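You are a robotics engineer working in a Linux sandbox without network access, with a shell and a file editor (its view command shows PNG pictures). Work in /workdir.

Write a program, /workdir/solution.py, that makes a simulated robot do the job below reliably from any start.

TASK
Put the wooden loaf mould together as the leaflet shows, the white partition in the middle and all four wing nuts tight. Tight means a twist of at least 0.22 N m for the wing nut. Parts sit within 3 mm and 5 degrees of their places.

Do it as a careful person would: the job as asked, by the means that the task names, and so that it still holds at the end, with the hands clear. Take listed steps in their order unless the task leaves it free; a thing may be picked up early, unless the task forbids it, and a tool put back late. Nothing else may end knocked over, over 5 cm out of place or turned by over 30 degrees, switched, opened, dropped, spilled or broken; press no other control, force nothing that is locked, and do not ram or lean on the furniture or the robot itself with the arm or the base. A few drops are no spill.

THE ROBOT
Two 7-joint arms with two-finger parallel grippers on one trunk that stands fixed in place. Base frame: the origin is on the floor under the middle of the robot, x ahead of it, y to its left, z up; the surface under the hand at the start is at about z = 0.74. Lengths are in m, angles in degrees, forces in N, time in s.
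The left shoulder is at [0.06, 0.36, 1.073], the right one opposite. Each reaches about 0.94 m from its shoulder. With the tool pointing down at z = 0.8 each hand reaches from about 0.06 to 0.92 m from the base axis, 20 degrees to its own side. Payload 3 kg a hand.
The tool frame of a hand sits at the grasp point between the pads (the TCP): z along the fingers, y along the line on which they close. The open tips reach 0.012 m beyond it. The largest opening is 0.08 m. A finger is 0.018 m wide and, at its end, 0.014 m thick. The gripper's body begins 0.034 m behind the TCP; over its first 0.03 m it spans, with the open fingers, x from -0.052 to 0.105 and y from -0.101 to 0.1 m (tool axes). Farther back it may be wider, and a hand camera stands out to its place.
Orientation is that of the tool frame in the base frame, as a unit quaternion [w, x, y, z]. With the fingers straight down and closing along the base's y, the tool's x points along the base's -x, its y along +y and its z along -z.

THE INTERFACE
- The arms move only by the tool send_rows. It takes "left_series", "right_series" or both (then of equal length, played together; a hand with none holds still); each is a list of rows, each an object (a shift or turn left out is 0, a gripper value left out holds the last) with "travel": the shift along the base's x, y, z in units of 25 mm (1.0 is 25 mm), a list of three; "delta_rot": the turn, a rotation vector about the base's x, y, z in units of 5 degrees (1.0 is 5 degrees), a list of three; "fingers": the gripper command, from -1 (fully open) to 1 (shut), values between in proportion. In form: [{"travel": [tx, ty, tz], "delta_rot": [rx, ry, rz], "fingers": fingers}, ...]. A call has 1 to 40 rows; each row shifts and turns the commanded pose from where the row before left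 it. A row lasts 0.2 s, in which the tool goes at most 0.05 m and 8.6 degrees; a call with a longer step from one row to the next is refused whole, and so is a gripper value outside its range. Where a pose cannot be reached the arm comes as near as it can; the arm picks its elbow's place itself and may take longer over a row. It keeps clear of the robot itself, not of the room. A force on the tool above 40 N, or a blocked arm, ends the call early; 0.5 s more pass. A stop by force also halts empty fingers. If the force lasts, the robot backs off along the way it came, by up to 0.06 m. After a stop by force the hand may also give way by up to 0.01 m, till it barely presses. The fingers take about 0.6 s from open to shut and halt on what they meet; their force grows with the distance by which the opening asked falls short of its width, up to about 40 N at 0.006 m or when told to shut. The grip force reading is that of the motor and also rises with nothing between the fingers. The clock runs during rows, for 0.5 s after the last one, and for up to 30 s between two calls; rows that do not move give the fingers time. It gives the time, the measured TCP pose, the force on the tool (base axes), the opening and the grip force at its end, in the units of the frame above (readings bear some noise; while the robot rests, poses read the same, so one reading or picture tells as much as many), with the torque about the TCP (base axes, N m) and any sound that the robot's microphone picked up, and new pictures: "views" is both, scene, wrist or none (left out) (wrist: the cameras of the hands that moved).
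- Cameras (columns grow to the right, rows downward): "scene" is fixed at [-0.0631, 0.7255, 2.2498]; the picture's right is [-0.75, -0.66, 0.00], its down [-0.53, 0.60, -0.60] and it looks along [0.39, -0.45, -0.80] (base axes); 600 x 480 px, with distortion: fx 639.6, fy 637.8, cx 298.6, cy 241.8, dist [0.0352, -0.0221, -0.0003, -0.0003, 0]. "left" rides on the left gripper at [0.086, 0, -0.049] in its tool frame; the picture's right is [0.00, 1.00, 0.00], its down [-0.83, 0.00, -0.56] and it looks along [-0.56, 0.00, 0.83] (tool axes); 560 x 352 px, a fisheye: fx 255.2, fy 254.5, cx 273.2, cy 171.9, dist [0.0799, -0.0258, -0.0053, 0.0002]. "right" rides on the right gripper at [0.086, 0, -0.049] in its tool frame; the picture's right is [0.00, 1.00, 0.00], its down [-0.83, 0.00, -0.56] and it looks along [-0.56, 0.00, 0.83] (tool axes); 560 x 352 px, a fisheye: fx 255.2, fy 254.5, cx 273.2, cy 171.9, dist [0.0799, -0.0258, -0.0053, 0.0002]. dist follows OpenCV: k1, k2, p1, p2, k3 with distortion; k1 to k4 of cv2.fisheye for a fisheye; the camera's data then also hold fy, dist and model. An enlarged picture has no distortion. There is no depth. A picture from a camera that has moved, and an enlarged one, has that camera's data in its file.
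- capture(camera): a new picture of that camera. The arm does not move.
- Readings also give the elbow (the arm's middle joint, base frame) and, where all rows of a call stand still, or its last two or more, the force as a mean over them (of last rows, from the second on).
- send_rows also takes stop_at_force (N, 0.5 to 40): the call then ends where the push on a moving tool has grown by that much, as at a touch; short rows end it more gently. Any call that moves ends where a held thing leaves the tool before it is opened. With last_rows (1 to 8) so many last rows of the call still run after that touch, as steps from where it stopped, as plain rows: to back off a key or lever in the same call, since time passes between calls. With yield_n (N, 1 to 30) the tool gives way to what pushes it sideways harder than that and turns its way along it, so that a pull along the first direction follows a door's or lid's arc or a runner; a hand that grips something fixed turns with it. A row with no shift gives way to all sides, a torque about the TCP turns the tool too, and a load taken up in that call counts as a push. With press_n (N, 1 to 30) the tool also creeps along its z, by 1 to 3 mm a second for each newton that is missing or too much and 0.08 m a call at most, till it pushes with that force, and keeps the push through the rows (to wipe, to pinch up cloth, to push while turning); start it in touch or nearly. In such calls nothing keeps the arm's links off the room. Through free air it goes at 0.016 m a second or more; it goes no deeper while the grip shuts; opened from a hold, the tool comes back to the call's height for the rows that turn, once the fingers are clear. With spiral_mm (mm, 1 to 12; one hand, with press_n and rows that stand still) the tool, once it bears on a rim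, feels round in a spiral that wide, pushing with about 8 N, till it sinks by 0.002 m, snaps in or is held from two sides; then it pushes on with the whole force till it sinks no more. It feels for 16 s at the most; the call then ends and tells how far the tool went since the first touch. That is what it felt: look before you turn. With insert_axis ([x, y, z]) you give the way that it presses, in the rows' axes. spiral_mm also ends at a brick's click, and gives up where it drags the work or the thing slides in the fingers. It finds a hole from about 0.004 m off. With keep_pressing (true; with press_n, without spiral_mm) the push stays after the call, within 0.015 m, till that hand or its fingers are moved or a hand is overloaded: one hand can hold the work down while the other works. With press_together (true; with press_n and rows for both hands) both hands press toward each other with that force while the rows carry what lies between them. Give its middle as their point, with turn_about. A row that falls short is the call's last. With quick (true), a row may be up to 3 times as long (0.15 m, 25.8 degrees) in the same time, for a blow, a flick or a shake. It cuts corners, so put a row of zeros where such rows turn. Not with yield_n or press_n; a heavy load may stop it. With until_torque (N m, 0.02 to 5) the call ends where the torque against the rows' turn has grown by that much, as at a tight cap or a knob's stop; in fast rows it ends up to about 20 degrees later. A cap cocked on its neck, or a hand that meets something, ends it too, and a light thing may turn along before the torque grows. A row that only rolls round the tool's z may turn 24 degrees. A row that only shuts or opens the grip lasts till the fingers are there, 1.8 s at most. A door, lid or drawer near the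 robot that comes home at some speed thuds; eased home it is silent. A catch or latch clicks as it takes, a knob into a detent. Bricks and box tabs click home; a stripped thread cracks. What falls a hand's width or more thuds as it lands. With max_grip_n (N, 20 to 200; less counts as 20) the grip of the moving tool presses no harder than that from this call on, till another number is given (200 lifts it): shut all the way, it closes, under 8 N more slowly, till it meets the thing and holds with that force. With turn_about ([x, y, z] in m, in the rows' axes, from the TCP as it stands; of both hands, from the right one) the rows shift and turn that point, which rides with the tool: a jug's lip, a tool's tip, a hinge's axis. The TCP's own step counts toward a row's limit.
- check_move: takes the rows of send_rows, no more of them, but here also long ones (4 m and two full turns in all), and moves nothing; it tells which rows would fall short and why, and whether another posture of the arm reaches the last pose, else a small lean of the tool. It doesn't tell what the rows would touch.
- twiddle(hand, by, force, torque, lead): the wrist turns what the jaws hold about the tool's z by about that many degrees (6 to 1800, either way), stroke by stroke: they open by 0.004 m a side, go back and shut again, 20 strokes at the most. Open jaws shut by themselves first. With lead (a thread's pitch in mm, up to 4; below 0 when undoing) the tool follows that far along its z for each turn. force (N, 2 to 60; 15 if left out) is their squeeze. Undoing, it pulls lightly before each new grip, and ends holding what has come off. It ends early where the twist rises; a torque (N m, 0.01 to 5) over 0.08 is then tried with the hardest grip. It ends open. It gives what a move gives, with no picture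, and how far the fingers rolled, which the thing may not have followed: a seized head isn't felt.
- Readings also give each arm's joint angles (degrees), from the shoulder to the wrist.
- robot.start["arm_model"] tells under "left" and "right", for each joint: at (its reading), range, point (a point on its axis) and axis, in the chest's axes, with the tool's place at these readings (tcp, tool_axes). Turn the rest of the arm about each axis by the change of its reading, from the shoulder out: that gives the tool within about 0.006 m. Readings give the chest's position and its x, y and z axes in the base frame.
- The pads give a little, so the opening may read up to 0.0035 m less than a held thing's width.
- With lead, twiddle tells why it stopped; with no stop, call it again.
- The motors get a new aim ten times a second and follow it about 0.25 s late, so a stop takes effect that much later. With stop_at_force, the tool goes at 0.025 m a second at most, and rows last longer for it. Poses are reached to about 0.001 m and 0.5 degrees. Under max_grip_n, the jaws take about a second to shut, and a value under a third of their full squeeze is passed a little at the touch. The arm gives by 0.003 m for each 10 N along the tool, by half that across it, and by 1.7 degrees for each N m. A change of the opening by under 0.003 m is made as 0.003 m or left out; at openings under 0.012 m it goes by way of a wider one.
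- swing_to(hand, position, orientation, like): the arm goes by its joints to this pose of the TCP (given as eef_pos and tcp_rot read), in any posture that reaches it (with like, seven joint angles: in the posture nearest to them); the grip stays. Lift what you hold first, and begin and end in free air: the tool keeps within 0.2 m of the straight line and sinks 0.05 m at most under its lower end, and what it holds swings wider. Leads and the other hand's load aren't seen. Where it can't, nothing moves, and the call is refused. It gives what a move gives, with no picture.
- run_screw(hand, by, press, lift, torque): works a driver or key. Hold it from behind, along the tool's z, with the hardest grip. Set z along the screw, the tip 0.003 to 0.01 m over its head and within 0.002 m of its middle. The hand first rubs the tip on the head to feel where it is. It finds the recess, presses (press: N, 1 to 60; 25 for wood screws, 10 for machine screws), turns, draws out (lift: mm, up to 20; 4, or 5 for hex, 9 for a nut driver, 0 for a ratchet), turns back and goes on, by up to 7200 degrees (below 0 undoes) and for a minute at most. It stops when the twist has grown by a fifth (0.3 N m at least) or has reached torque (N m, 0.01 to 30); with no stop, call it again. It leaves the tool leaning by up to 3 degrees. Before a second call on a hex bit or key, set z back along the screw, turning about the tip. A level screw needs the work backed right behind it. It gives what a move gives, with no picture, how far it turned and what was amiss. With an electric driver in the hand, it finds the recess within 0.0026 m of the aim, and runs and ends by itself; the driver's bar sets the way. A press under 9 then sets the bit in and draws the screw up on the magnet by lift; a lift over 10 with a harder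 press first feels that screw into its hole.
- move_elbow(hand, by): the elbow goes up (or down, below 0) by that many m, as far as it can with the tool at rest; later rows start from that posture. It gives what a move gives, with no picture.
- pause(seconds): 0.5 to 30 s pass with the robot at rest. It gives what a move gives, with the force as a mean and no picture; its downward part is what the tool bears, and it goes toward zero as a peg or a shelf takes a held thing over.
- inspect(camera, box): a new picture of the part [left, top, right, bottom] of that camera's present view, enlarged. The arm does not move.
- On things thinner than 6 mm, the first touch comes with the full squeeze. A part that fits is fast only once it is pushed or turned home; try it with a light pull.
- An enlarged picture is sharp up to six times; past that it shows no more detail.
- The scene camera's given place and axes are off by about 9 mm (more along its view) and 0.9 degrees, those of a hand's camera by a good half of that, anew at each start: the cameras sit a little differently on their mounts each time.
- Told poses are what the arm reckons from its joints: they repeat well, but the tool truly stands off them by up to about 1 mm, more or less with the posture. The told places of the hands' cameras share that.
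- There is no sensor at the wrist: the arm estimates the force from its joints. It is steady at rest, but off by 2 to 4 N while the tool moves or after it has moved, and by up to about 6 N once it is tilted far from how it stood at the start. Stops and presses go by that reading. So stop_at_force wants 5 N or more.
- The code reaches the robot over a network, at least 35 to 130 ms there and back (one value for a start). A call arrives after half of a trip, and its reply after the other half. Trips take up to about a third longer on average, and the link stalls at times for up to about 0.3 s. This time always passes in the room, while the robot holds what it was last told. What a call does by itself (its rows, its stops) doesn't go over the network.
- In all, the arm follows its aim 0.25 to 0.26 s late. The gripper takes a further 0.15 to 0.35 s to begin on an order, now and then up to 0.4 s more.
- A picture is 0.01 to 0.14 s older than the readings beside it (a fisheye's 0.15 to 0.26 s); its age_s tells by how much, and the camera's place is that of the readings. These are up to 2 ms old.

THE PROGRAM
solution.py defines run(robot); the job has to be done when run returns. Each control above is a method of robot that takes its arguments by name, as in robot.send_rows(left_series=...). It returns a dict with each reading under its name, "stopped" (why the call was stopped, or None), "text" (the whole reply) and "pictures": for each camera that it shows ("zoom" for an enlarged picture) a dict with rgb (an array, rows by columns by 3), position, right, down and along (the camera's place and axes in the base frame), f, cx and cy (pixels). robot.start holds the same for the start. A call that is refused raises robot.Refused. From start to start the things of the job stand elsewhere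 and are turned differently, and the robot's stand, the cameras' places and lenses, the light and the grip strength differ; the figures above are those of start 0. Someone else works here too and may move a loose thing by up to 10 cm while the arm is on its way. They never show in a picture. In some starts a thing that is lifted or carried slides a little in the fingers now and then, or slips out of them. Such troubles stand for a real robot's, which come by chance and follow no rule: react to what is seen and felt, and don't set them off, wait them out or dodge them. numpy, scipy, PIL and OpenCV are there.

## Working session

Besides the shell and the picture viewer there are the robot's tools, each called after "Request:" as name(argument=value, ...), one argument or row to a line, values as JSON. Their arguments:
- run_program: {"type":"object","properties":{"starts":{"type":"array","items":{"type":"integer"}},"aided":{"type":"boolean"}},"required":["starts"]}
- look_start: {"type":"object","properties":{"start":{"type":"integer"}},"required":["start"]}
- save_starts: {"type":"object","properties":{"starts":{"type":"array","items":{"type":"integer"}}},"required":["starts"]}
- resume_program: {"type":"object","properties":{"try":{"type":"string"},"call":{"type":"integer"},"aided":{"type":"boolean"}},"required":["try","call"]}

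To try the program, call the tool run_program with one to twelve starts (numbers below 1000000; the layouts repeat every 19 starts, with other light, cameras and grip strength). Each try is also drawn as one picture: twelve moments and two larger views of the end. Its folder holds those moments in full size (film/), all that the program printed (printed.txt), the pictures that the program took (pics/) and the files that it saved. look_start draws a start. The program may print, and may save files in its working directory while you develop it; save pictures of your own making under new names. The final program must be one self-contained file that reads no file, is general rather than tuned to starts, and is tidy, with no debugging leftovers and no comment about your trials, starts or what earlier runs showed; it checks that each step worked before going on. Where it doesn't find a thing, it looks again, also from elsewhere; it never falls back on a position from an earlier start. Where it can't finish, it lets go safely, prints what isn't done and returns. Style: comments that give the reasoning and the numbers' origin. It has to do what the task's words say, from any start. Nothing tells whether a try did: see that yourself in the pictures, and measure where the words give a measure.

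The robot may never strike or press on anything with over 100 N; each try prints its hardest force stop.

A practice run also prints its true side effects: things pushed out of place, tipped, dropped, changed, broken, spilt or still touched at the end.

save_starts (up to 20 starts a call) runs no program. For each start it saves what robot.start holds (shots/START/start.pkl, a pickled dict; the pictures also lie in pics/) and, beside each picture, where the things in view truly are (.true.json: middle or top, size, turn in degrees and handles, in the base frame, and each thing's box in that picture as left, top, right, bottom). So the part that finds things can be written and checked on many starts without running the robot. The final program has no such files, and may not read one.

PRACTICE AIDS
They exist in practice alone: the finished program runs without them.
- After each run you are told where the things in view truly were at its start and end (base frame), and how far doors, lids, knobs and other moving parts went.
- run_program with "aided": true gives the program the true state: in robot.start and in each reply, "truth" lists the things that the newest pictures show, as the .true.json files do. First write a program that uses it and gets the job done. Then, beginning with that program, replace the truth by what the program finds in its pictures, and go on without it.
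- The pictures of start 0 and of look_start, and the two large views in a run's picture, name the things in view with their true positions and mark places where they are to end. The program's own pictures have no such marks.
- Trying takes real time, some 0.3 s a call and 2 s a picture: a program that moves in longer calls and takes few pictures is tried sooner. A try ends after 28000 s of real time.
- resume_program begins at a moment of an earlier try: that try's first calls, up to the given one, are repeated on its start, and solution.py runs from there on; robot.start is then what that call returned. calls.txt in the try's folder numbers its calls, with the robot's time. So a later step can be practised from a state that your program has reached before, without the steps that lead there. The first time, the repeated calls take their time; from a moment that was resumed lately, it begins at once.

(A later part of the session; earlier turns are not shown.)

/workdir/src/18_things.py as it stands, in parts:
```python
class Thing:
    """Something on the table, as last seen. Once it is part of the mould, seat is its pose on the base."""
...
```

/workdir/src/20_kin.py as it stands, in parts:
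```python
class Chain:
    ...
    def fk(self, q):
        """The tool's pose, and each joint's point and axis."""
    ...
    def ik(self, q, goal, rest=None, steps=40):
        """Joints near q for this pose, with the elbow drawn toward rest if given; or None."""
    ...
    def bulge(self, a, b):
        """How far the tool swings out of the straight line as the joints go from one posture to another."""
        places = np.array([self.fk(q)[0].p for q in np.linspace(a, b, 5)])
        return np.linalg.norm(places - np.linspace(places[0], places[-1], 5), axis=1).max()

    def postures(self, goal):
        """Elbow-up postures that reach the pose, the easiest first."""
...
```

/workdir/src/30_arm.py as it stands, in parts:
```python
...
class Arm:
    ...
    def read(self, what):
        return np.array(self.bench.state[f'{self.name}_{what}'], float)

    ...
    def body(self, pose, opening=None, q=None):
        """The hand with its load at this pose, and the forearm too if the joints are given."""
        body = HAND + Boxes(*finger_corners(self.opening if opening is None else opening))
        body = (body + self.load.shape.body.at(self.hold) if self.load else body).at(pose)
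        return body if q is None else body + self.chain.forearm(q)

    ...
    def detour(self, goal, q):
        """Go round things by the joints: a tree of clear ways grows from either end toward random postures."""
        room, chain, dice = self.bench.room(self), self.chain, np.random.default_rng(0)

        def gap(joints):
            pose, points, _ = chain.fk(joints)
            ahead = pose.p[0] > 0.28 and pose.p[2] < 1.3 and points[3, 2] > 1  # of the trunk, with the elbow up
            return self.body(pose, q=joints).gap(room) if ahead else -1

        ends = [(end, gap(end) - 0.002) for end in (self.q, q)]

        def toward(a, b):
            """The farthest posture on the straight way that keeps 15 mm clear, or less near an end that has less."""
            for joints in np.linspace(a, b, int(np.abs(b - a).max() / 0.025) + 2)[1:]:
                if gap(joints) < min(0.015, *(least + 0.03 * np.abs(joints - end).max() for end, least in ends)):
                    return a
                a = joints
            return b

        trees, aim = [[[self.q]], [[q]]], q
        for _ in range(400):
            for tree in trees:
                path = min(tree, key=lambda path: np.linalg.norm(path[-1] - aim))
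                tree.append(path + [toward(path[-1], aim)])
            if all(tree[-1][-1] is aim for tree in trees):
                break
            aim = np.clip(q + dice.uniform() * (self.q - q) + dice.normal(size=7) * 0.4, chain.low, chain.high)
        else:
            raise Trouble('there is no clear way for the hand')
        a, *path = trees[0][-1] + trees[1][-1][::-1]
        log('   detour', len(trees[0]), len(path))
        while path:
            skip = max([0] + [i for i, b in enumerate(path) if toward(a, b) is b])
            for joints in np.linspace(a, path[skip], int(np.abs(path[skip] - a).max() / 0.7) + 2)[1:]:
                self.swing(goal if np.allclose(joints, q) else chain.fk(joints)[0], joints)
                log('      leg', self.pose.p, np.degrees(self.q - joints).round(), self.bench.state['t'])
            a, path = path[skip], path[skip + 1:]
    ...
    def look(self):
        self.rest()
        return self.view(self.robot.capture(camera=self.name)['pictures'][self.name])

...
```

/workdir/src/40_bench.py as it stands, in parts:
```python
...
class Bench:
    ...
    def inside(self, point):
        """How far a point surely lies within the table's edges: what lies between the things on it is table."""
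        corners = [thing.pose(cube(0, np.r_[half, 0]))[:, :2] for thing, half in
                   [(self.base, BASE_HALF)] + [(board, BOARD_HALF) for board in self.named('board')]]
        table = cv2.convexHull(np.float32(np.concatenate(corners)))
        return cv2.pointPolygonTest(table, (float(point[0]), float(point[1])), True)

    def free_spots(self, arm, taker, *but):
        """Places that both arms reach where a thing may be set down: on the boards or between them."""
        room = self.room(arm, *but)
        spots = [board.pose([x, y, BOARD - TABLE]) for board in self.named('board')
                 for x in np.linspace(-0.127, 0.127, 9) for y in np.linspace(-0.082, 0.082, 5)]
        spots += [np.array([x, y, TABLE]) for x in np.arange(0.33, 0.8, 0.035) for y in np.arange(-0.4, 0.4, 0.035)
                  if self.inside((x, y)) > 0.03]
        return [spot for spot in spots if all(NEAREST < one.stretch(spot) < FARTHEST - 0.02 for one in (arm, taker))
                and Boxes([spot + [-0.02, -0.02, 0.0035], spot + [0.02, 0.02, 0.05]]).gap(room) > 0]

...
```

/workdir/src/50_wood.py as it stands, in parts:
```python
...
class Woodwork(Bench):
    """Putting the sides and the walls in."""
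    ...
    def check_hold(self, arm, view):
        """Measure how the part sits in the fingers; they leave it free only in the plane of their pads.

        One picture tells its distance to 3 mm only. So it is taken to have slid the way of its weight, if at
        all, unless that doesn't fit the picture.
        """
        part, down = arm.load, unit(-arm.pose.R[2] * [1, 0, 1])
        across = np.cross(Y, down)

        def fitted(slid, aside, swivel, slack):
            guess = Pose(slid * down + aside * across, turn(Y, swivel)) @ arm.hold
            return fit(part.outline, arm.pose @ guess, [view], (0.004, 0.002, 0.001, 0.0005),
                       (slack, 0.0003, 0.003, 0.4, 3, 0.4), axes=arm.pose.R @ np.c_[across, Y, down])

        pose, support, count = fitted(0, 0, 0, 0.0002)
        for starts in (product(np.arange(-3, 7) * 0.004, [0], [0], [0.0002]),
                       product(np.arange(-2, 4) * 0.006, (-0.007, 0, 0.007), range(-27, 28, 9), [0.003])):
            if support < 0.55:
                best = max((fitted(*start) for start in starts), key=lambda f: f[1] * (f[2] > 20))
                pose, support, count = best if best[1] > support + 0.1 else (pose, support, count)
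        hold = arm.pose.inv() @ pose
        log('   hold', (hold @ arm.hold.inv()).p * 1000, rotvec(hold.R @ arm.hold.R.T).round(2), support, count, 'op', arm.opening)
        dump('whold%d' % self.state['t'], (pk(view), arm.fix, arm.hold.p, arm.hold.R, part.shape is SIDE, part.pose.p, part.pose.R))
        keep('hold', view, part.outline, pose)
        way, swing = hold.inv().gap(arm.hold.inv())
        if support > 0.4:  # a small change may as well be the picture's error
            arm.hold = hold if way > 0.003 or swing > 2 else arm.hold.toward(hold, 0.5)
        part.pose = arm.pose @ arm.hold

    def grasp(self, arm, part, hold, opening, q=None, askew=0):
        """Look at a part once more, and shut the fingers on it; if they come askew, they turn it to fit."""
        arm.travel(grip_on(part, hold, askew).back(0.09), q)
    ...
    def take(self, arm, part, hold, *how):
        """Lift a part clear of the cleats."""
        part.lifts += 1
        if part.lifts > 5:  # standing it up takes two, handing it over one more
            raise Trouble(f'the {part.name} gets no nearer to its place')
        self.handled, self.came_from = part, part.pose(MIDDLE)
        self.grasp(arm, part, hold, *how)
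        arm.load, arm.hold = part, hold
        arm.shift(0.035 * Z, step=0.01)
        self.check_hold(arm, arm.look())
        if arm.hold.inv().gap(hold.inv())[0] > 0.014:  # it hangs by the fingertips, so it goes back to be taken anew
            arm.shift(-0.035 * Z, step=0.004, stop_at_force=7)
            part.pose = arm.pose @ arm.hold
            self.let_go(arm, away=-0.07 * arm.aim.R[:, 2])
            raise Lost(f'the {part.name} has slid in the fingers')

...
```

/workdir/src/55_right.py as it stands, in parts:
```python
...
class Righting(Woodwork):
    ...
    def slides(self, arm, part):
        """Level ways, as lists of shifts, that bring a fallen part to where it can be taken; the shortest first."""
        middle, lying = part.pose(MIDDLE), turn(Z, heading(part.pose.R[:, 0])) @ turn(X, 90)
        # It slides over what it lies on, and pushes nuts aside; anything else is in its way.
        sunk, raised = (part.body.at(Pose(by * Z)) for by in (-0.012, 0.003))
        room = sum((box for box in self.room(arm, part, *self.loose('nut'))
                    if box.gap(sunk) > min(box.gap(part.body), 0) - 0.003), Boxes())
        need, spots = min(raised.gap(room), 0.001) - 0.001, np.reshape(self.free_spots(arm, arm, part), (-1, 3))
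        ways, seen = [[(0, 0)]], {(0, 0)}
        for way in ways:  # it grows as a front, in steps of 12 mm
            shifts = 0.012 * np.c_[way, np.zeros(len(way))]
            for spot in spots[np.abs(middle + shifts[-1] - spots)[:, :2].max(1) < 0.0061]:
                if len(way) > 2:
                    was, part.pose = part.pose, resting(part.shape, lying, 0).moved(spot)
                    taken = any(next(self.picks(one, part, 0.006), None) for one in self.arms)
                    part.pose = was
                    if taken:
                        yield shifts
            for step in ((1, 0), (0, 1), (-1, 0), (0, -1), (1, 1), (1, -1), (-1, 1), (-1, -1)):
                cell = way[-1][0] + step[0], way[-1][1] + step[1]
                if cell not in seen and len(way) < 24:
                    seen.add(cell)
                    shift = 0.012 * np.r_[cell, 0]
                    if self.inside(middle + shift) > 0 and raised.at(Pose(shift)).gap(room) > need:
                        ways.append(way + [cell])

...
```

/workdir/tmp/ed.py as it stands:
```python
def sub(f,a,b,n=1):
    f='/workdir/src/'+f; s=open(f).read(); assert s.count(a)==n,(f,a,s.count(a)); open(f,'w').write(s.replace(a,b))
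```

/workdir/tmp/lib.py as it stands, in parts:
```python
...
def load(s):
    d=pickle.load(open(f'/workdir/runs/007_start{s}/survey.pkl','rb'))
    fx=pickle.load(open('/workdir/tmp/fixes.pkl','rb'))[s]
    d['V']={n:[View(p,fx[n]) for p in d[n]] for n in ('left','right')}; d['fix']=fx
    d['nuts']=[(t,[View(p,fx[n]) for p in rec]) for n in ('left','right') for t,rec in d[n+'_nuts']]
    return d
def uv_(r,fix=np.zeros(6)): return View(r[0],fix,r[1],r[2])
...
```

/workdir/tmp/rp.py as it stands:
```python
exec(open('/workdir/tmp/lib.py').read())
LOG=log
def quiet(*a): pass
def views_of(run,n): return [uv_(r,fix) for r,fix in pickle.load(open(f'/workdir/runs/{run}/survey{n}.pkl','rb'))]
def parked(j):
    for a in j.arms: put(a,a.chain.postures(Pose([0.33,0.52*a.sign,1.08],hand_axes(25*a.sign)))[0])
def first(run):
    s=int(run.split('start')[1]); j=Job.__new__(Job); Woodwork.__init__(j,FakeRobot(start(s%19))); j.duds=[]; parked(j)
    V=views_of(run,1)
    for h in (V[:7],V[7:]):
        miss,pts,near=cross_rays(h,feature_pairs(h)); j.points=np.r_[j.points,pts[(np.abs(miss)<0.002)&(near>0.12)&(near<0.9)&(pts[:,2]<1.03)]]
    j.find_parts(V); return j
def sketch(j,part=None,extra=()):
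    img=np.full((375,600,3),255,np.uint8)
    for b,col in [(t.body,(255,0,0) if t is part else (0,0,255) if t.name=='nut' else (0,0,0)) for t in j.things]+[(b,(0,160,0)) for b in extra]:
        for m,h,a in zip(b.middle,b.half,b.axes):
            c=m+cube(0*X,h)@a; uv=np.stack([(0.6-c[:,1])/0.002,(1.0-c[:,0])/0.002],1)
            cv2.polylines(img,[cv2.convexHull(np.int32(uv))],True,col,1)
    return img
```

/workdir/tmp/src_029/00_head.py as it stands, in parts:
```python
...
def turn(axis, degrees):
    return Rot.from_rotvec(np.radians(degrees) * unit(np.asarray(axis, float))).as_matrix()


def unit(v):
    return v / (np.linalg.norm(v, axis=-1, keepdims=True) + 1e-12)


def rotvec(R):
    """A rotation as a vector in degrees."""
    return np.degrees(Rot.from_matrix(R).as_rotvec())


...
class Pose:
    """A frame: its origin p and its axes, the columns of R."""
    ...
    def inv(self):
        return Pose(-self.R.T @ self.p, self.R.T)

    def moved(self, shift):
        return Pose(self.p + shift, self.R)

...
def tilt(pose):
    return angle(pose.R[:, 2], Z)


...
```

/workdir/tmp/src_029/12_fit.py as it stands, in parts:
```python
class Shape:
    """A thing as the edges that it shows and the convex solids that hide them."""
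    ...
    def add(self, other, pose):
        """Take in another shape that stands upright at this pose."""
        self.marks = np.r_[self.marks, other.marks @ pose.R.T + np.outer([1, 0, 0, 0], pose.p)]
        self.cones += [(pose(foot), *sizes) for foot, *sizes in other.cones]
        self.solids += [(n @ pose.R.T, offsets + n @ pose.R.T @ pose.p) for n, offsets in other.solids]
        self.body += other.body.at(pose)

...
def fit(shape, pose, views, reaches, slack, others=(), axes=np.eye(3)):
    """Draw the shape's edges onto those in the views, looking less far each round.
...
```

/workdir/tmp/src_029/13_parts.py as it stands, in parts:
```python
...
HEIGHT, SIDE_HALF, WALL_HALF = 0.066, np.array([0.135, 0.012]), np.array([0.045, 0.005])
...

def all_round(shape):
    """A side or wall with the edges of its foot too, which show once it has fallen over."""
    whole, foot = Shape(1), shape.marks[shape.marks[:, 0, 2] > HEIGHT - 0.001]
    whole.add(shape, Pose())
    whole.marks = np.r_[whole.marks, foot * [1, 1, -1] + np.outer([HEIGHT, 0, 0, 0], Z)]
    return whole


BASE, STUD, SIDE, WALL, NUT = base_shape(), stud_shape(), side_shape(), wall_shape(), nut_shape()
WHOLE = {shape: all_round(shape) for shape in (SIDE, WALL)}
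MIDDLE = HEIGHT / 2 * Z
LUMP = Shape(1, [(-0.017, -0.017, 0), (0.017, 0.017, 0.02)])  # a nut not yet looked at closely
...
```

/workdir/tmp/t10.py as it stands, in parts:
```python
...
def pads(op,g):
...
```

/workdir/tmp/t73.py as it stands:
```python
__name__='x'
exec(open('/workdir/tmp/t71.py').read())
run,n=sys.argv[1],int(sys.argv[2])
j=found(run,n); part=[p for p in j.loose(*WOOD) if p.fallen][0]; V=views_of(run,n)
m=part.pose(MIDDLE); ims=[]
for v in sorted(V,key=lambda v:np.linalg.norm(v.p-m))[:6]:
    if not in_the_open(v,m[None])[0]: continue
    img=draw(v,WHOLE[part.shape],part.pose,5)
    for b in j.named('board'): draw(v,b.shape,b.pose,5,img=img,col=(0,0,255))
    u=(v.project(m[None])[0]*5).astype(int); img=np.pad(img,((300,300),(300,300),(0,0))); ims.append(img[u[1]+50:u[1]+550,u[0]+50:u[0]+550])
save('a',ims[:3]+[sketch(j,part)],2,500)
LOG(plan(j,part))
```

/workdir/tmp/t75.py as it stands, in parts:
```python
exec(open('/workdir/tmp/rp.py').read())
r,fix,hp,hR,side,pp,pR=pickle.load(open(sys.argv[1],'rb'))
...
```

View /workdir/tmp/a.png

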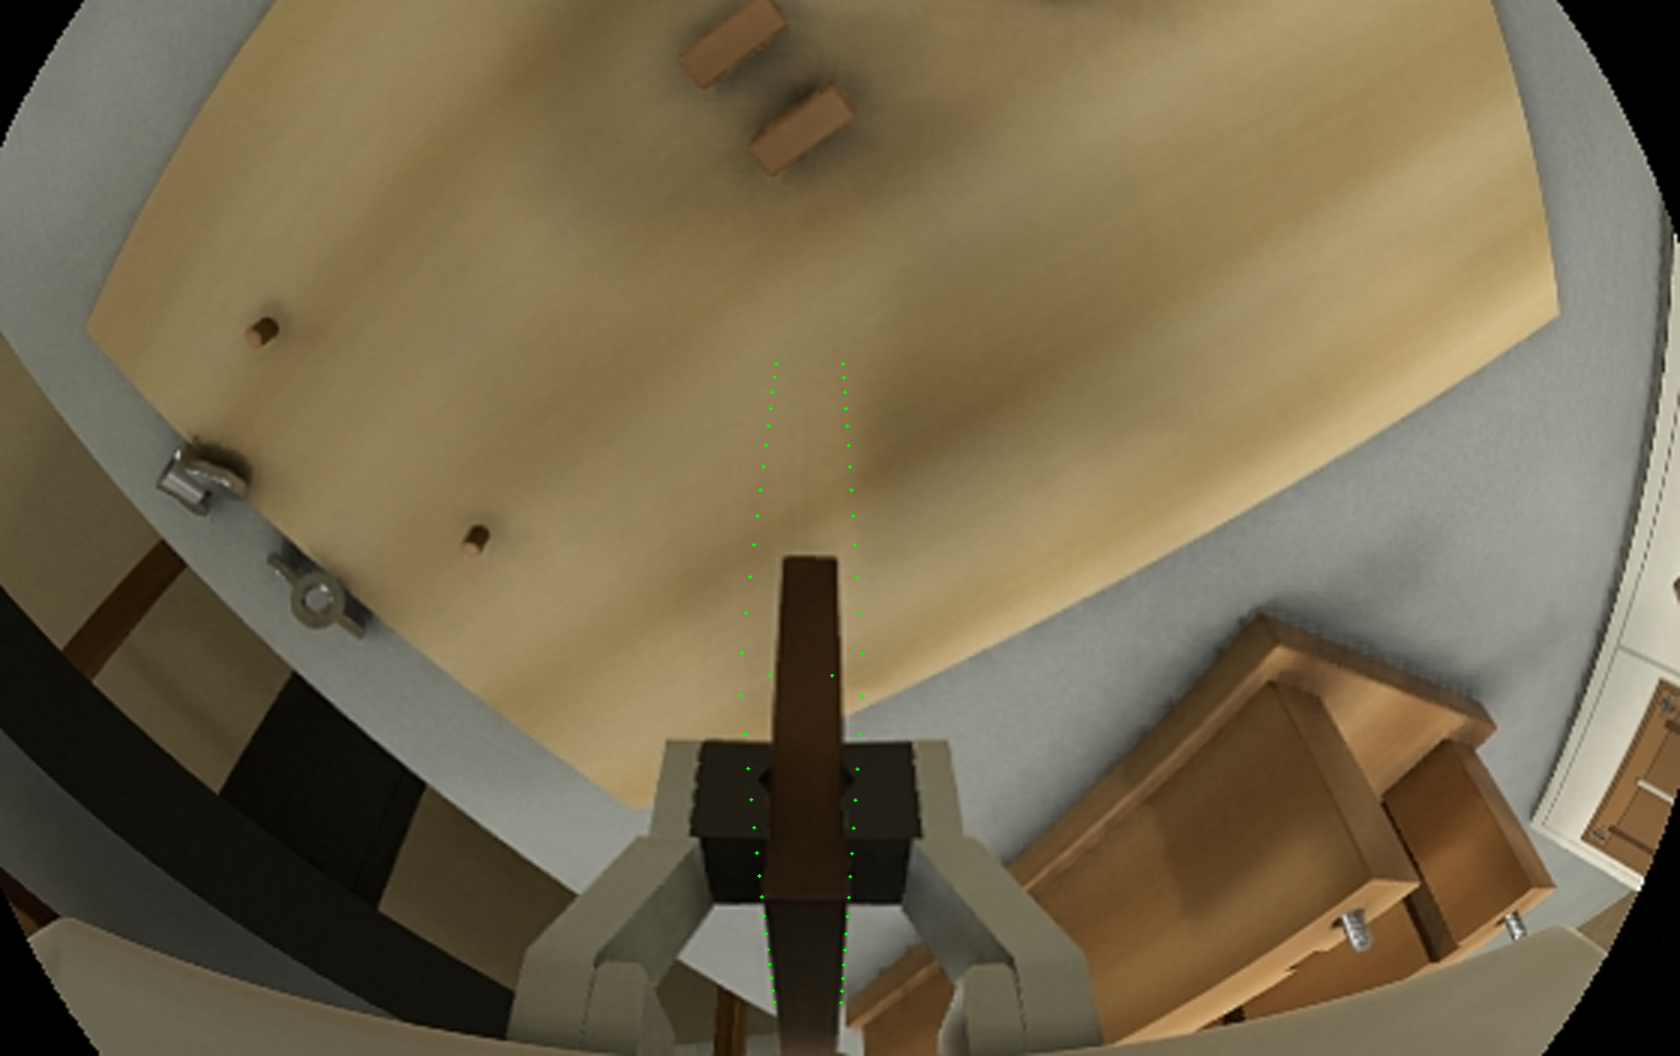

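```bash
cd /workdir; grep -B22 'a pose is out of reach$' runs/031_start6/log.txt | head -16| cut -c1-170; cat tmp/m.py; python tmp/m.py 031_start6 42 43 44 45
```

```text
   hold [0.3032,0.0274,0.1915] [ 0.01,-0.7 , 0.11] 0.8355 35 op 0.0651
   [k041]
   stood 0.2 t=1333.7 [0.6419,0.1947,0.8064] F [ 0.2,-3. , 3.1] T [0.36,0.1 ,0.15] op 0.0651 q7 -133 
STAND end wall left lean 42 [-0.015,-0.   , 0.056] 0.024 [  -1.,  65.,  12.,  46.,  14., 104.,-144.] 0
   travel t 1341 [0.719 ,0.2267,0.8729] top 0.91 off 0.9 0.2 elbow 0.00 sunk -0.00 q7 -0
   refit [-0.9831, 0.8816,-0.342 ] [-0.  , 0.01, 0.26] 0.7791 40
   [k042]
   shut t=1350.2 [0.6654,0.198 ,0.805 ] F [-0.3,-2.4, 3. ] T [ 0.3 ,-0.18,-0.24] op 0.0096 q7 -147 
   hold [-8.4759,-0.1556,-9.1642] [-0.07, 0.58,-0.08] 0.557 26 op 0.0096
   [k043]
   aside [0.6154,0.1813,0.779 ] lean 47 [ -7., 37., 14.,104., 37., 67., 43.]
   travel t 1359 [0.6165,0.1835,0.852 ] top 0.85 off 0.5 0.4 elbow 0.08 sunk 0.00 q7 -9
   hold [ 2.9674, 0.1542,-4.1813] [0.07,1.07,0.07] 0.6681 28 op 0.0096
   [k044]
   stood -0.3 t=1363.6 [0.6162,0.1833,0.7967] F [-1.5,-0.9, 5. ] T [ 0.59,-0.4 , 0.16] op 0.0096 q7 31 
end wall left [0.   ,0.   ,0.053] 0.026 2.485
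import sys,glob
from PIL import Image
d=sys.argv[1]; cols=int(sys.argv[2]); size=int(sys.argv[3]); fs=[]
for k in sys.argv[4:]: fs+=sorted(glob.glob(f'/workdir/runs/{d}/k{k}*.jpg')) if k[0].isdigit() and '/' not in k else sorted(glob.glob(f'/workdir/runs/{d}/k*{k}.jpg')) if '/' not in k else sorted(glob.glob('/workdir/runs/'+k))
ims=[Image.open(f).convert('RGB') for f in fs]; ims=[i.resize((size,int(size*i.height/i.width)),Image.LANCZOS) for i in ims]
h=max(i.height for i in ims); W=Image.new('RGB',(size*cols,h*((len(ims)+cols-1)//cols)))
for k,i in enumerate(ims): W.paste(i,((k%cols)*size,(k//cols)*h))
W.save('/workdir/tmp/a.png'); print([f.split('/')[-1] for f in fs])Traceback (most recent call last):
  File "/workdir/tmp/m.py", line 6, in <module>
    h=max(i.height for i in ims); W=Image.new('RGB',(size*cols,h*((len(ims)+cols-1)//cols)))
ValueError: max() iterable argument is empty
```

```bash
cd /workdir; python tmp/m.py 031_start6 2 700 042 043 044 045
```

```text
['k042_refit.jpg', 'k043_hold.jpg', 'k044_hold.jpg', 'k045_refit.jpg']
```

View /workdir/tmp/a.png

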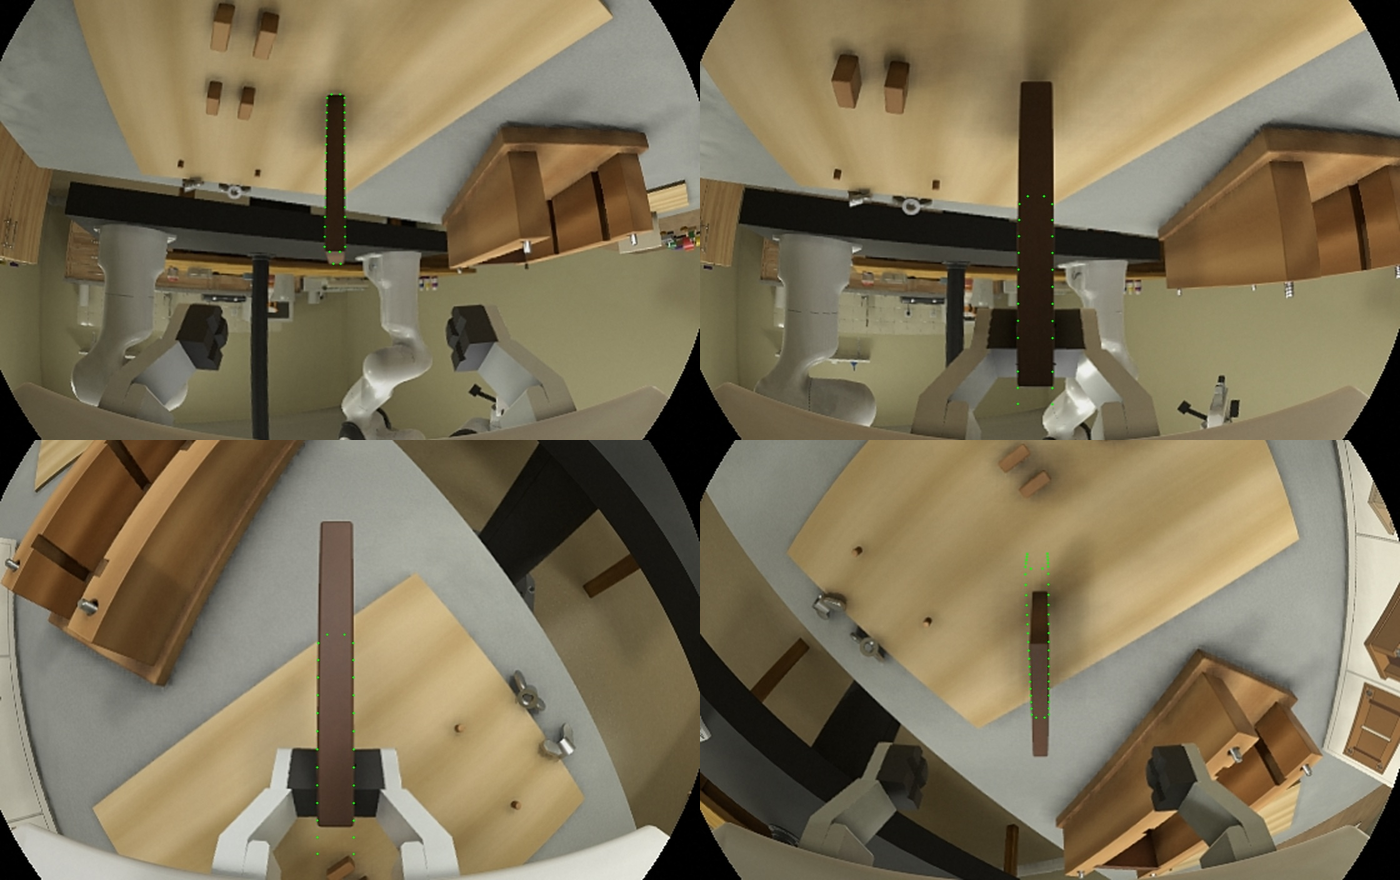

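```bash
cd /workdir; cat > tmp/t76.py <<'E'
exec(open('/workdir/tmp/rp.py').read())
def near(shape,k):
    s=Shape(1); s.add(WHOLE[shape],Pose()); short=s.marks[np.abs(s.marks[:,1,1])>0.999]
    s.marks=np.concatenate([s.marks]+[short]*k); return s
K=int(sys.argv[1]); N={s:near(s,K if s is WALL else int(sys.argv[2])) for s in (SIDE,WALL)}
for f in sorted(glob.glob('/workdir/runs/031*/whold*.pkl'))[int(sys.argv[3])::2]:
    r,fix,hp,hR,side,pp,pR=pickle.load(open(f,'rb'))
    v=uv_(r,fix); hold=Pose(hp,hR); sh=SIDE if side else WALL
    hand=v.tool; down=unit(-hand.R[2]*[1,0,1]); across=np.cross(Y,down)
    def check(shape,lim):
        def fitted(slid, aside, swivel, slack):
            guess = Pose(slid * down + aside * across, turn(Y, swivel)) @ hold
            return fit(shape, hand @ guess, [v], (0.004, 0.002, 0.001, 0.0005),(slack, 0.0003, 0.003, 0.4, 3, 0.4), axes=hand.R @ np.c_[across, Y, down])
        pose, support, count = fitted(0, 0, 0, 0.0002); s0=support; n=0
        for starts in (product(np.arange(-3, 7) * 0.004, [0], [0], [0.0002]),
                       product(np.arange(-2, 4) * 0.006, (-0.007, 0, 0.007), range(-27, 28, 9), [0.003])):
            if support < lim:
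                n+=1
                best = max((fitted(*start) for start in starts), key=lambda f: f[1] * (f[2] > 20))
                pose, support, count = best if best[1] > support + 0.1 else (pose, support, count)
        h=hand.inv()@pose; d=(h@hold.inv()).p*1000
        return '%.2f>%.2f(%d) n%3d down %5.1f acr %5.1f sw %5.1f'%(s0,support,n,count,d@down,d@across,rotvec(h.R@hold.R.T)[1])
    LOG(f[23:].replace('/whold',' ')[:-4].ljust(13),'S' if side else 'W','%2.0f'%(v.opening*1000),check(sh if tilt(Pose(pp,pR))<10 else WHOLE[sh],0.55),'|',check(N[sh],0.55))
E
(python tmp/t76.py 4 1 0 > tmp/o0.txt & python tmp/t76.py 4 1 1 > tmp/o1.txt; wait); cat tmp/o0.txt tmp/o1.txt | sort -k3,4 | awk '{split($5,a,">"); split($14,b,">"); if (a[1]<0.62 || $0 ~ /\| 0\.[0-5]/ || NR%6==0) print}'; cat tmp/o?.txt | wc -l
```

```text
4 296         S 24 0.54>0.54(2) n 34 down   2.5 acr  -2.9 sw   3.0 | 0.42>0.58(2) n 36 down   4.5 acr   2.5 sw   5.2
4 495         S 24 0.71>0.71(0) n 33 down   0.0 acr   0.2 sw  -0.2 | 0.73>0.73(0) n 37 down   0.1 acr  -0.0 sw  -0.0
4 672         S 24 0.36>0.82(2) n 24 down   0.6 acr  -1.4 sw  -0.1 | 0.37>0.68(2) n 27 down  -4.5 acr  -1.6 sw  -0.4
6 246         S 24 0.74>0.74(0) n 33 down   1.0 acr   0.2 sw  -0.2 | 0.71>0.71(0) n 37 down   0.4 acr   0.6 sw  -0.7
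4 263         S 66 0.93>0.93(0) n 26 down  -0.0 acr  -0.1 sw  -0.1 | 0.93>0.93(0) n 26 down  -0.0 acr  -0.1 sw  -0.1
6 677         W  9 0.23>0.36(2) n 24 down -10.8 acr  -6.5 sw  -0.6 | 0.15>0.37(2) n 36 down  -7.7 acr   0.2 sw  -0.2
6 669         W 10 0.75>0.75(0) n 30 down   2.0 acr  -0.1 sw   0.1 | 0.82>0.82(0) n 46 down   2.7 acr   0.4 sw  -0.7
13 121        S 24 0.79>0.79(0) n 28 down  -0.5 acr   0.5 sw  -0.6 | 0.79>0.79(0) n 32 down  -0.6 acr   0.6 sw  -0.6
13 867        S 24 0.81>0.81(0) n 22 down  -0.3 acr   0.2 sw  -0.3 | 0.82>0.82(0) n 26 down  -0.3 acr   0.3 sw  -0.3
14 273        S 24 0.72>0.72(0) n 35 down   0.5 acr  -0.2 sw   0.2 | 0.70>0.70(0) n 41 down   0.5 acr  -0.2 sw   0.2
14 399        S 24 0.56>0.56(0) n 52 down   0.1 acr  -0.0 sw   0.0 | 0.53>0.53(2) n 76 down   0.1 acr  -0.0 sw   0.1
14 406        S 24 0.60>0.60(0) n 52 down  -0.4 acr   0.2 sw  -0.2 | 0.52>0.52(2) n 76 down  -0.5 acr   0.2 sw  -0.2
16 123        S 24 0.61>0.61(0) n 34 down  -0.3 acr   0.2 sw  -0.2 | 0.61>0.61(0) n 40 down  -0.1 acr  -0.3 sw   0.3
16 447        S 24 0.74>0.74(0) n 34 down  -0.3 acr  -0.1 sw   0.1 | 0.74>0.74(0) n 38 down  -0.2 acr  -0.3 sw   0.3
17 475        S 24 0.72>0.72(0) n 25 down   0.3 acr  -0.0 sw   0.2 | 0.63>0.63(0) n 28 down   0.4 acr  -0.0 sw   0.2
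17 507        S 24 0.68>0.68(0) n 32 down   0.2 acr   0.6 sw  -0.7 | 0.59>0.59(0) n 35 down  -0.4 acr   1.1 sw  -1.2
17 439        S 66 0.78>0.78(0) n 35 down  -0.3 acr   0.1 sw  -0.0 | 0.77>0.77(0) n 37 down  -0.3 acr   0.1 sw  -0.1
13 946        W 10 0.57>0.57(0) n 50 down   0.6 acr  -0.3 sw   0.3 | 0.66>0.66(0) n 70 down   1.4 acr  -0.7 sw   0.8
13 985        W 10 0.65>0.65(0) n 50 down   0.7 acr  -0.6 sw   0.6 | 0.56>0.56(0) n 68 down   1.0 acr  -0.5 sw   0.6
14 434        W 10 0.59>0.59(0) n 52 down   1.4 acr  -1.0 sw   1.0 | 0.51>0.69(2) n 70 down   1.2 acr  -1.4 sw   0.4
14 440        W 10 0.53>0.53(2) n 52 down   0.6 acr  -0.7 sw   0.7 | 0.60>0.60(0) n 68 down  -2.7 acr   1.0 sw  -1.1
14 476        W 10 0.57>0.57(0) n 52 down   1.1 acr  -1.1 sw   1.2 | 0.51>0.68(2) n 70 down   1.6 acr  -2.2 sw   0.5
14 589        W 10 0.54>0.67(2) n 52 down   1.8 acr  -2.3 sw  -0.8 | 0.60>0.60(0) n 68 down  -1.3 acr   0.9 sw  -1.1
14 625        W 10 0.84>0.84(0) n 50 down  -0.0 acr   0.2 sw  -0.3 | 0.81>0.81(0) n 68 down  -0.7 acr   0.5 sw  -0.7
16 525        W 10 0.58>0.58(0) n 54 down   0.4 acr  -1.4 sw   1.5 | 0.59>0.59(0) n 72 down  -1.2 acr  -0.6 sw   0.5
16 683        W 10 0.59>0.59(0) n 54 down  -0.4 acr   1.3 sw  -1.4 | 0.65>0.65(0) n 72 down   0.2 acr   1.0 sw  -1.0
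16 690        W 10 0.71>0.71(0) n 54 down  -0.5 acr   0.8 sw  -0.9 | 0.72>0.72(0) n 72 down   0.3 acr   0.4 sw  -0.3
17 747        W 10 0.59>0.59(0) n 56 down   2.1 acr  -1.0 sw   1.1 | 0.56>0.56(0) n 74 down   1.9 acr  -1.0 sw   1.0
17 752        W 10 0.60>0.60(0) n 56 down   0.9 acr  -0.9 sw   0.9 | 0.57>0.57(0) n 74 down   0.7 acr  -0.8 sw   0.8
17 790        W 10 0.67>0.67(0) n 50 down   0.3 acr  -0.1 sw   0.1 | 0.71>0.71(0) n 68 down  -1.3 acr   0.7 sw  -0.8
4 1258        W 10 0.62>0.62(0) n 58 down   1.7 acr  -0.3 sw   0.3 | 0.70>0.70(0) n 76 down   1.6 acr  -0.3 sw   0.3
6 1353        W 10 0.42>0.56(1) n 26 down -12.5 acr  -0.1 sw   0.5 | 0.35>0.68(2) n 50 down  19.2 acr   3.7 sw  24.5
6 1359        W 10 0.68>0.68(0) n 28 down  -0.5 acr   0.1 sw  -0.1 | 0.51>0.51(2) n 36 down  -0.5 acr  -0.0 sw   0.0
6 1383        W 10 0.31>0.44(2) n 22 down   4.8 acr  -8.8 sw -25.7 | 0.25>0.43(2) n 40 down   4.7 acr  -8.8 sw -25.8
6 1558        W 10 0.77>0.77(0) n 32 down  -0.3 acr  -0.0 sw   0.2 | 0.80>0.80(0) n 40 down  -0.2 acr  -0.0 sw   0.0
17 681        W 65 0.83>0.83(0) n 51 down  -2.0 acr   0.2 sw  -1.9 | 0.83>0.83(0) n 51 down  -2.0 acr   0.2 sw  -1.9
17 689        W 65 0.44>0.88(1) n 52 down   7.2 acr   0.1 sw  -0.4 | 0.44>0.88(1) n 52 down   7.2 acr   0.1 sw  -0.4
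17 937        W 65 0.22>0.73(2) n 41 down  12.2 acr   8.0 sw   0.3 | 0.37>0.67(2) n 57 down   7.5 acr   5.9 sw  -1.2
6 1005        W 65 0.83>0.83(0) n 52 down   0.5 acr  -0.3 sw   2.1 | 0.83>0.83(0) n 52 down   0.5 acr  -0.3 sw   2.1
6 1018        W 65 0.61>0.61(0) n 53 down  -2.0 acr  -2.4 sw   4.2 | 0.61>0.61(0) n 53 down  -2.0 acr  -2.4 sw   4.2
13 1155       S 24 0.82>0.82(0) n 28 down   0.4 acr  -0.0 sw   0.0 | 0.77>0.77(0) n 32 down   0.5 acr  -0.1 sw   0.1
13 1120       W 10 0.55>0.55(0) n 50 down   0.7 acr  -1.1 sw   1.2 | 0.52>0.63(2) n 56 down -10.8 acr  -0.2 sw -10.1
17 1094       W 10 0.80>0.80(0) n 32 down   0.8 acr   0.1 sw  -0.4 | 0.82>0.82(0) n 40 down   0.8 acr   0.1 sw  -0.3
129
```

```bash
cd /workdir; cat tmp/ed.py; cp -r src tmp/src_031; cat > tmp/edit1.py <<'E'
exec(open('/workdir/tmp/ed.py').read())
sub('13_parts.py','''def all_round(shape):
    """A side or wall with the edges of its foot too, which show once it has fallen over."""
    whole, foot = Shape(1), shape.marks[shape.marks[:, 0, 2] > HEIGHT - 0.001]
    whole.add(shape, Pose())
    whole.marks = np.r_[whole.marks, foot * [1, 1, -1] + np.outer([HEIGHT, 0, 0, 0], Z)]
    return whole
''','''def all_round(shape, weight=1):
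    """A side or wall with the edges of its foot too, which show once it has fallen over.

    The short edges across its thickness count by weight: seen edge-on, they alone tell where it begins and ends.
    """
    whole, foot = Shape(1), shape.marks[shape.marks[:, 0, 2] > HEIGHT - 0.001]
    whole.add(shape, Pose())
    marks = np.r_[whole.marks, foot * [1, 1, -1] + np.outer([HEIGHT, 0, 0, 0], Z)]
    whole.marks = np.repeat(marks, np.where(np.abs(marks[:, 1, 1]) > 0.999, weight, 1), axis=0)
    return whole
''')
sub('13_parts.py','''WHOLE = {shape: all_round(shape) for shape in (SIDE, WALL)}
''','''WHOLE, EDGE_ON = {SIDE: all_round(SIDE), WALL: all_round(WALL)}, {SIDE: all_round(SIDE, 2), WALL: all_round(WALL, 5)}
''')
sub('50_wood.py','''        """Measure how the part sits in the fingers; they leave it free only in the plane of their pads.

        One picture tells its distance to 3 mm only. So it is taken to have slid the way of its weight, if at
        all, unless that doesn't fit the picture.
        """''','''        """Measure how the part sits in the fingers, which leave it free in the plane of their pads; False if unclear.

        One picture tells its distance to 3 mm only. So it is taken to have slid the way of its weight, if at
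        all, unless that doesn't fit the picture.
        """''')
sub('50_wood.py','''        def fitted(slid, aside, swivel, slack):
            guess = Pose(slid * down + aside * across, turn(Y, swivel)) @ arm.hold
            return fit(part.outline, arm.pose @ guess, [view], (0.004, 0.002, 0.001, 0.0005),
                       (slack, 0.0003, 0.003, 0.4, 3, 0.4), axes=arm.pose.R @ np.c_[across, Y, down])

        pose, support, count = fitted(0, 0, 0, 0.0002)
        for starts in (product(np.arange(-3, 7) * 0.004, [0], [0], [0.0002]),
                       product(np.arange(-2, 4) * 0.006, (-0.007, 0, 0.007), range(-27, 28, 9), [0.003])):
            if support < 0.55:
                best = max((fitted(*start) for start in starts), key=lambda f: f[1] * (f[2] > 20))
                pose, support, count = best if best[1] > support + 0.1 else (pose, support, count)
''','''        def fitted(slid, aside, swivel, slack, shape=EDGE_ON[part.shape]):
            guess = Pose(slid * down + aside * across, turn(Y, swivel)) @ arm.hold
            pose, support, count = fit(shape, arm.pose @ guess, [view], (0.004, 0.002, 0.001, 0.0005),
                                       (slack, 0.0003, 0.003, 0.4, 3, 0.4), axes=arm.pose.R @ np.c_[across, Y, down])
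            return support * (count > 20), pose

        support, pose = fitted(0, 0, 0, 0.0002, part.outline)
        for starts in (product(np.arange(-3, 7) * 0.004, [0], [0], [0.0002]),
                       product(np.arange(-2, 4) * 0.006, (-0.007, 0, 0.007), range(-27, 28, 9), [0.003])):
            if support < 0.55:  # among so many starts some fit a little better by chance
                best = max((fitted(*start) for start in starts), key=lambda f: f[0])
                support, pose = best if best[0] > max(support + 0.15, 0.5) else (support, pose)
''')
sub('50_wood.py',".round(2), support, count, 'op', arm.opening)",".round(2), support, 'op', arm.opening)")
sub('50_wood.py','''        part.pose = arm.pose @ arm.hold

    def grasp''','''        part.pose = arm.pose @ arm.hold
        return support > 0.4

    def grasp''')
sub('50_wood.py','''        self.check_hold(arm, arm.look())
        if arm.hold.inv().gap(hold.inv())[0] > 0.014:  # it hangs by the fingertips, so it goes back to be taken anew
''','''        # If it hangs by the fingertips, or who knows how, it goes back to be taken anew.
        if not self.check_hold(arm, arm.look()) or arm.hold.inv().gap(hold.inv())[0] > 0.014:
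''')
E
python tmp/edit1.py; cat > tmp/t76.py <<'E'
exec(open('/workdir/tmp/rp.py').read())
class A: pass
for f in sorted(glob.glob('/workdir/runs/031*/whold*.pkl'))[int(sys.argv[1])::2]:
    r,fix,hp,hR,side,pp,pR=pickle.load(open(f,'rb'))
    v=uv_(r,fix); a=A(); a.hold=Pose(hp,hR); a.pose=v.tool; a.opening=v.opening; a.fix=fix; a.load=Thing('x',SIDE if side else WALL,Pose(pp,pR))
    j=A(); j.state={'t':0}; pk=lambda v:0
    log=lambda *x: LOG('%.2f'%x[3],f[23:].replace('/whold',' ')[:-4].ljust(9),'S' if side else 'W',x[1].round(1),x[2].round(1))
    Woodwork.check_hold(j,a,v)
E
(python tmp/t76.py 0 > tmp/o0.txt & python tmp/t76.py 1 > tmp/o1.txt; wait); cat tmp/o?.txt | sort | head -16; echo; cat tmp/o?.txt | grep -E '[ \[-]([4-9]|[1-9][0-9])\.[0-9 ] *[],]'
```

```text
def sub(f,a,b,n=1):
    f='/workdir/src/'+f; s=open(f).read(); assert s.count(a)==n,(f,a,s.count(a)); open(f,'w').write(s.replace(a,b))
0.23 6 677     W [ 0.2,-0.3, 0.1] [-0.2,-0. ,-0. ]
0.31 6 1383    W [-0.1, 0. , 1.7] [-0. , 0.1,-0. ]
0.53 14 440    W [-0.7, 0.1, 0.6] [ 0. , 0.7,-0. ]
0.54 14 589    W [-0.2,-0. , 0.9] [-0. , 0.2,-0.1]
0.54 4 296     S [-3.7, 0.1, 1.2] [ 0. , 3. ,-0.1]
0.55 13 1120   W [-1.1,-0. , 0.7] [-0.1, 1.2, 0. ]
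0.56 14 399    S [-0. , 0.1, 0.1] [0.1,0. ,0. ]
0.57 13 946    W [-0.3,-0. , 0.6] [-0. , 0.3,-0. ]
0.57 14 476    W [-1.1,-0. , 1.1] [-0. , 1.2, 0. ]
0.58 16 525    W [-1.4,-0.1, 0.4] [-0.1, 1.5, 0.1]
0.59 14 434    W [-1. , 0.1, 1.4] [ 0.2, 1. ,-0.1]
0.59 16 683    W [ 1.3,-0. ,-0.4] [ 0. ,-1.4,-0. ]
0.59 17 747    W [-1. , 0.1, 2.1] [-0. , 1.1, 0.2]
0.60 14 406    S [ 0.2,-0.1,-0.4] [-0. ,-0.2,-0. ]
0.60 17 752    W [-0.9,-0. , 0.9] [-0. , 0.9, 0.1]
0.61 16 123    S [ 0.2, 0. ,-0.3] [ 0. ,-0.2, 0. ]

0.67 17 937    W [-2.5, 0.1, 9.2] [ 0.1,-1.2,-0. ]
0.88 17 689    W [4.8,0. ,5.4] [-0.1,-0.4,-0.1]
0.68 4 672     S [ 4. , 0. ,-2.5] [ 0. ,-0.4, 0. ]
0.68 6 1353    W [15.6,-0.1,11.7] [-0. ,24.5,-0.1]
```

```bash
cd /workdir; cat > tmp/edit1.py <<'E'
exec(open('/workdir/tmp/ed.py').read())
sub('20_kin.py','''        """How far the tool swings out of the straight line as the joints go from one posture to another."""
        places = np.array([self.fk(q)[0].p for q in np.linspace(a, b, 5)])
        return np.linalg.norm(places - np.linspace(places[0], places[-1], 5), axis=1).max()
''','''        """How far the tool may swing out of the straight line as the joints go from one posture to another.

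        Half a turn of the forearm counts as 0.06 m, since the arm will rather swing its elbow than do that.
        """
        places = np.array([self.fk(q)[0].p for q in np.linspace(a, b, 5)])
        return max(*np.linalg.norm(places - np.linspace(places[0], places[-1], 5), axis=1), 0.02 * abs(b[4] - a[4]))
''')
sub('30_arm.py','''        """Go round things by the joints: a tree of clear ways grows from either end toward random postures."""
        room, chain, dice = self.bench.room(self), self.chain, np.random.default_rng(0)

        def gap(joints):
            pose, points, _ = chain.fk(joints)
            ahead = pose.p[0] > 0.28 and pose.p[2] < 1.3 and points[3, 2] > 1  # of the trunk, with the elbow up
            return self.body(pose, q=joints).gap(room) if ahead else -1
''','''        """Go round things by the joints.

        A tree of clear ways grows from either end: toward the postures above the ends, then toward random ones.
        """
        room, chain, dice = self.bench.room(self), self.chain, np.random.default_rng(0)

        def gap(joints):
            pose, points, _ = chain.fk(joints)
            ahead = 0.28 < pose.p[0] < 0.9 and pose.p[2] < 1.3 and points[3, 2] > 1  # of the trunk, with the elbow up
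            return self.body(pose, q=joints).gap(room) if ahead else -1
''')
sub('30_arm.py','''        trees, aim = [[[self.q]], [[q]]], q
        for _ in range(400):
            for tree in trees:
                path = min(tree, key=lambda path: np.linalg.norm(path[-1] - aim))
                tree.append(path + [toward(path[-1], aim)])
            if all(tree[-1][-1] is aim for tree in trees):
                break
            aim = np.clip(q + dice.uniform() * (self.q - q) + dice.normal(size=7) * 0.4, chain.low, chain.high)
        else:
''','''        lifted = [chain.ik(end, chain.fk(end)[0].moved(up * Z)) for up in (0.07, 0.14, 0.21) for end in (self.q, q)]
        strays = q + dice.uniform(size=(400, 1)) * (self.q - q) + dice.normal(size=(400, 7)) * 0.4
        trees = [[[self.q]], [[q]]]
        for aim in (q, *(joints for joints in lifted if joints is not None), *np.clip(strays, chain.low, chain.high)):
            for tree in trees:
                path = min(tree, key=lambda path: np.linalg.norm(path[-1] - aim))
                tree.append(path + [toward(path[-1], aim)])
            if all(tree[-1][-1] is aim for tree in trees):
                break
        else:
''')
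sub('40_bench.py','''    def free_spots(self, arm, taker, *but):
        """Places that both arms reach where a thing may be set down: on the boards or between them."""''','''    def free_spots(self, arm, taker, *but, margin=0.03):
        """Places that both arms reach where a thing may be set down: on the boards or between them."""''')
sub('40_bench.py',"if self.inside((x, y)) > 0.03]","if self.inside((x, y)) > margin]")
sub('55_right.py','''        need, spots = min(raised.gap(room), 0.001) - 0.001, np.reshape(self.free_spots(arm, arm, part), (-1, 3))
''','''        need = min(raised.gap(room), 0.001) - 0.001
        spots = np.reshape(self.free_spots(arm, arm, part, margin=-0.01), (-1, 3))
''')
sub('55_right.py',"if self.inside(middle + shift) > 0 and","if self.inside(middle + shift) > -0.01 and")
E
python tmp/edit1.py; python tmp/t73.py 031_start13 7 2>&1 | tail -2; cat tmp/e61.py; cat tmp/resume.py; grep -n 'CHECKPOINT' runs/031_start1[37]/log.txt | tail -12
```

```text
   FALLEN end wall [ 0.6227,-0.0992, 0.745 ] [0.,1.,0.] 0.7522
 | NONE picks [0, 0] SLIDE right [-0.16  0.01  0.  ] n14 lean 30 4s
class Shim:
    def __init__(self,robot,start): self.__dict__['r']=robot; self.__dict__['start']=start
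    def __getattr__(self,n): return getattr(self.r,n)
def restore(cls,robot,path):
    d=pickle.load(open(path,'rb')); kinds=[BASE,SIDE,WALL]+BOARDS+[NUT,LUMP]
    now=robot.start
    j=cls(Shim(robot,d['start'])); j.state=now; j.points,j.surveys,j.drawn=d['points'],d['surveys'],d['drawn']
    for a,(fix,parked) in zip(j.arms,d['arms']): a.fix,a.parked,a.aim=fix,parked,a.pose
    for name,k,p,R,seat,nut in d['things']:
        t=Nut(p) if name=='nut' else Thing(name,None,None)
        t.shape,t.pose=kinds[k] if isinstance(k,int) else Shape(1,[k[0][0]-k[1][0],k[0][0]+k[1][0]]),Pose(p,R)
        t.seat=None if seat is None else Pose() if seat==0 else SEATS[name][seat-1]
        if nut: t.support,t.wound,t.tight=nut
        j.things.append(t)
    if d.get('handled'):
        n,p,R,j.came_from=d['handled']; j.handled=Thing(n,SIDE if n=='side' else WALL,Pose(p,R))
    return j

def run(robot):
    j=restore(Job,robot,'/workdir/runs/025_start12/pre2.pkl')
    part=j.loose('side')[0]; part.pose=flat(0.592,0.279,0.746,11)
    arm=j.arms[0]; arm.parked=False; goal=arm.pose
    q=min(arm.chain.postures(goal), key=lambda p: abs(p[6]-arm.q[6]))
    print(np.degrees(arm.q).round(),np.degrees(q).round())
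    print([arm.chain.fk(x)[0].p.round(3).tolist() for x in np.linspace(arm.q,q,12)])
    arm.detour(goal,q)
    print(np.degrees(arm.q).round(),arm.pose.gap(goal))
    print(open('log.txt').read())
class Shim:
    def __init__(self,robot,start): self.__dict__['r']=robot; self.__dict__['start']=start
    def __getattr__(self,n): return getattr(self.r,n)
def restore(cls,robot,path):
    d=pickle.load(open(path,'rb')); kinds=[BASE,SIDE,WALL]+BOARDS+[NUT,LUMP]
    now=robot.start
    j=cls(Shim(robot,d['start'])); j.state=now; j.points,j.surveys,j.drawn=d['points'],d['surveys'],d['drawn']
    for a,(fix,parked) in zip(j.arms,d['arms']): a.fix,a.parked,a.aim=fix,parked,a.pose
    for name,k,p,R,seat,nut in d['things']:
        t=Nut(p) if name=='nut' else Thing(name,None,None)
        t.shape,t.pose=kinds[k] if isinstance(k,int) else Shape(1,[k[0][0]-k[1][0],k[0][0]+k[1][0]]),Pose(p,R)
        t.seat=None if seat is None else Pose() if seat==0 else SEATS[name][seat-1]
        if nut: t.support,t.wound,t.tight=nut
        j.things.append(t)
    if d.get('handled'):
        n,p,R,j.came_from=d['handled']; j.handled=Thing(n,SIDE if n=='side' else WALL,Pose(p,R))
    return j
runs/031_start13/log.txt:190:CHECKPOINT pre5 t 558
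runs/031_start13/log.txt:267:CHECKPOINT pre6 t 689.2
runs/031_start13/log.txt:415:CHECKPOINT pre7 t 990
runs/031_start13/log.txt:513:CHECKPOINT pre8 t 1223
runs/031_start17/log.txt:28:CHECKPOINT pre2 t 126.3
runs/031_start17/log.txt:85:CHECKPOINT pre3 t 301.8
runs/031_start17/log.txt:203:CHECKPOINT pre4 t 546.1
runs/031_start17/log.txt:317:CHECKPOINT pre5 t 795.1
runs/031_start17/log.txt:393:CHECKPOINT pre6 t 962.6
runs/031_start17/log.txt:461:CHECKPOINT pre7 t 1100
runs/031_start17/log.txt:540:CHECKPOINT pre8 t 1276
runs/031_start17/log.txt:600:CHECKPOINT pre9 t 1360
```

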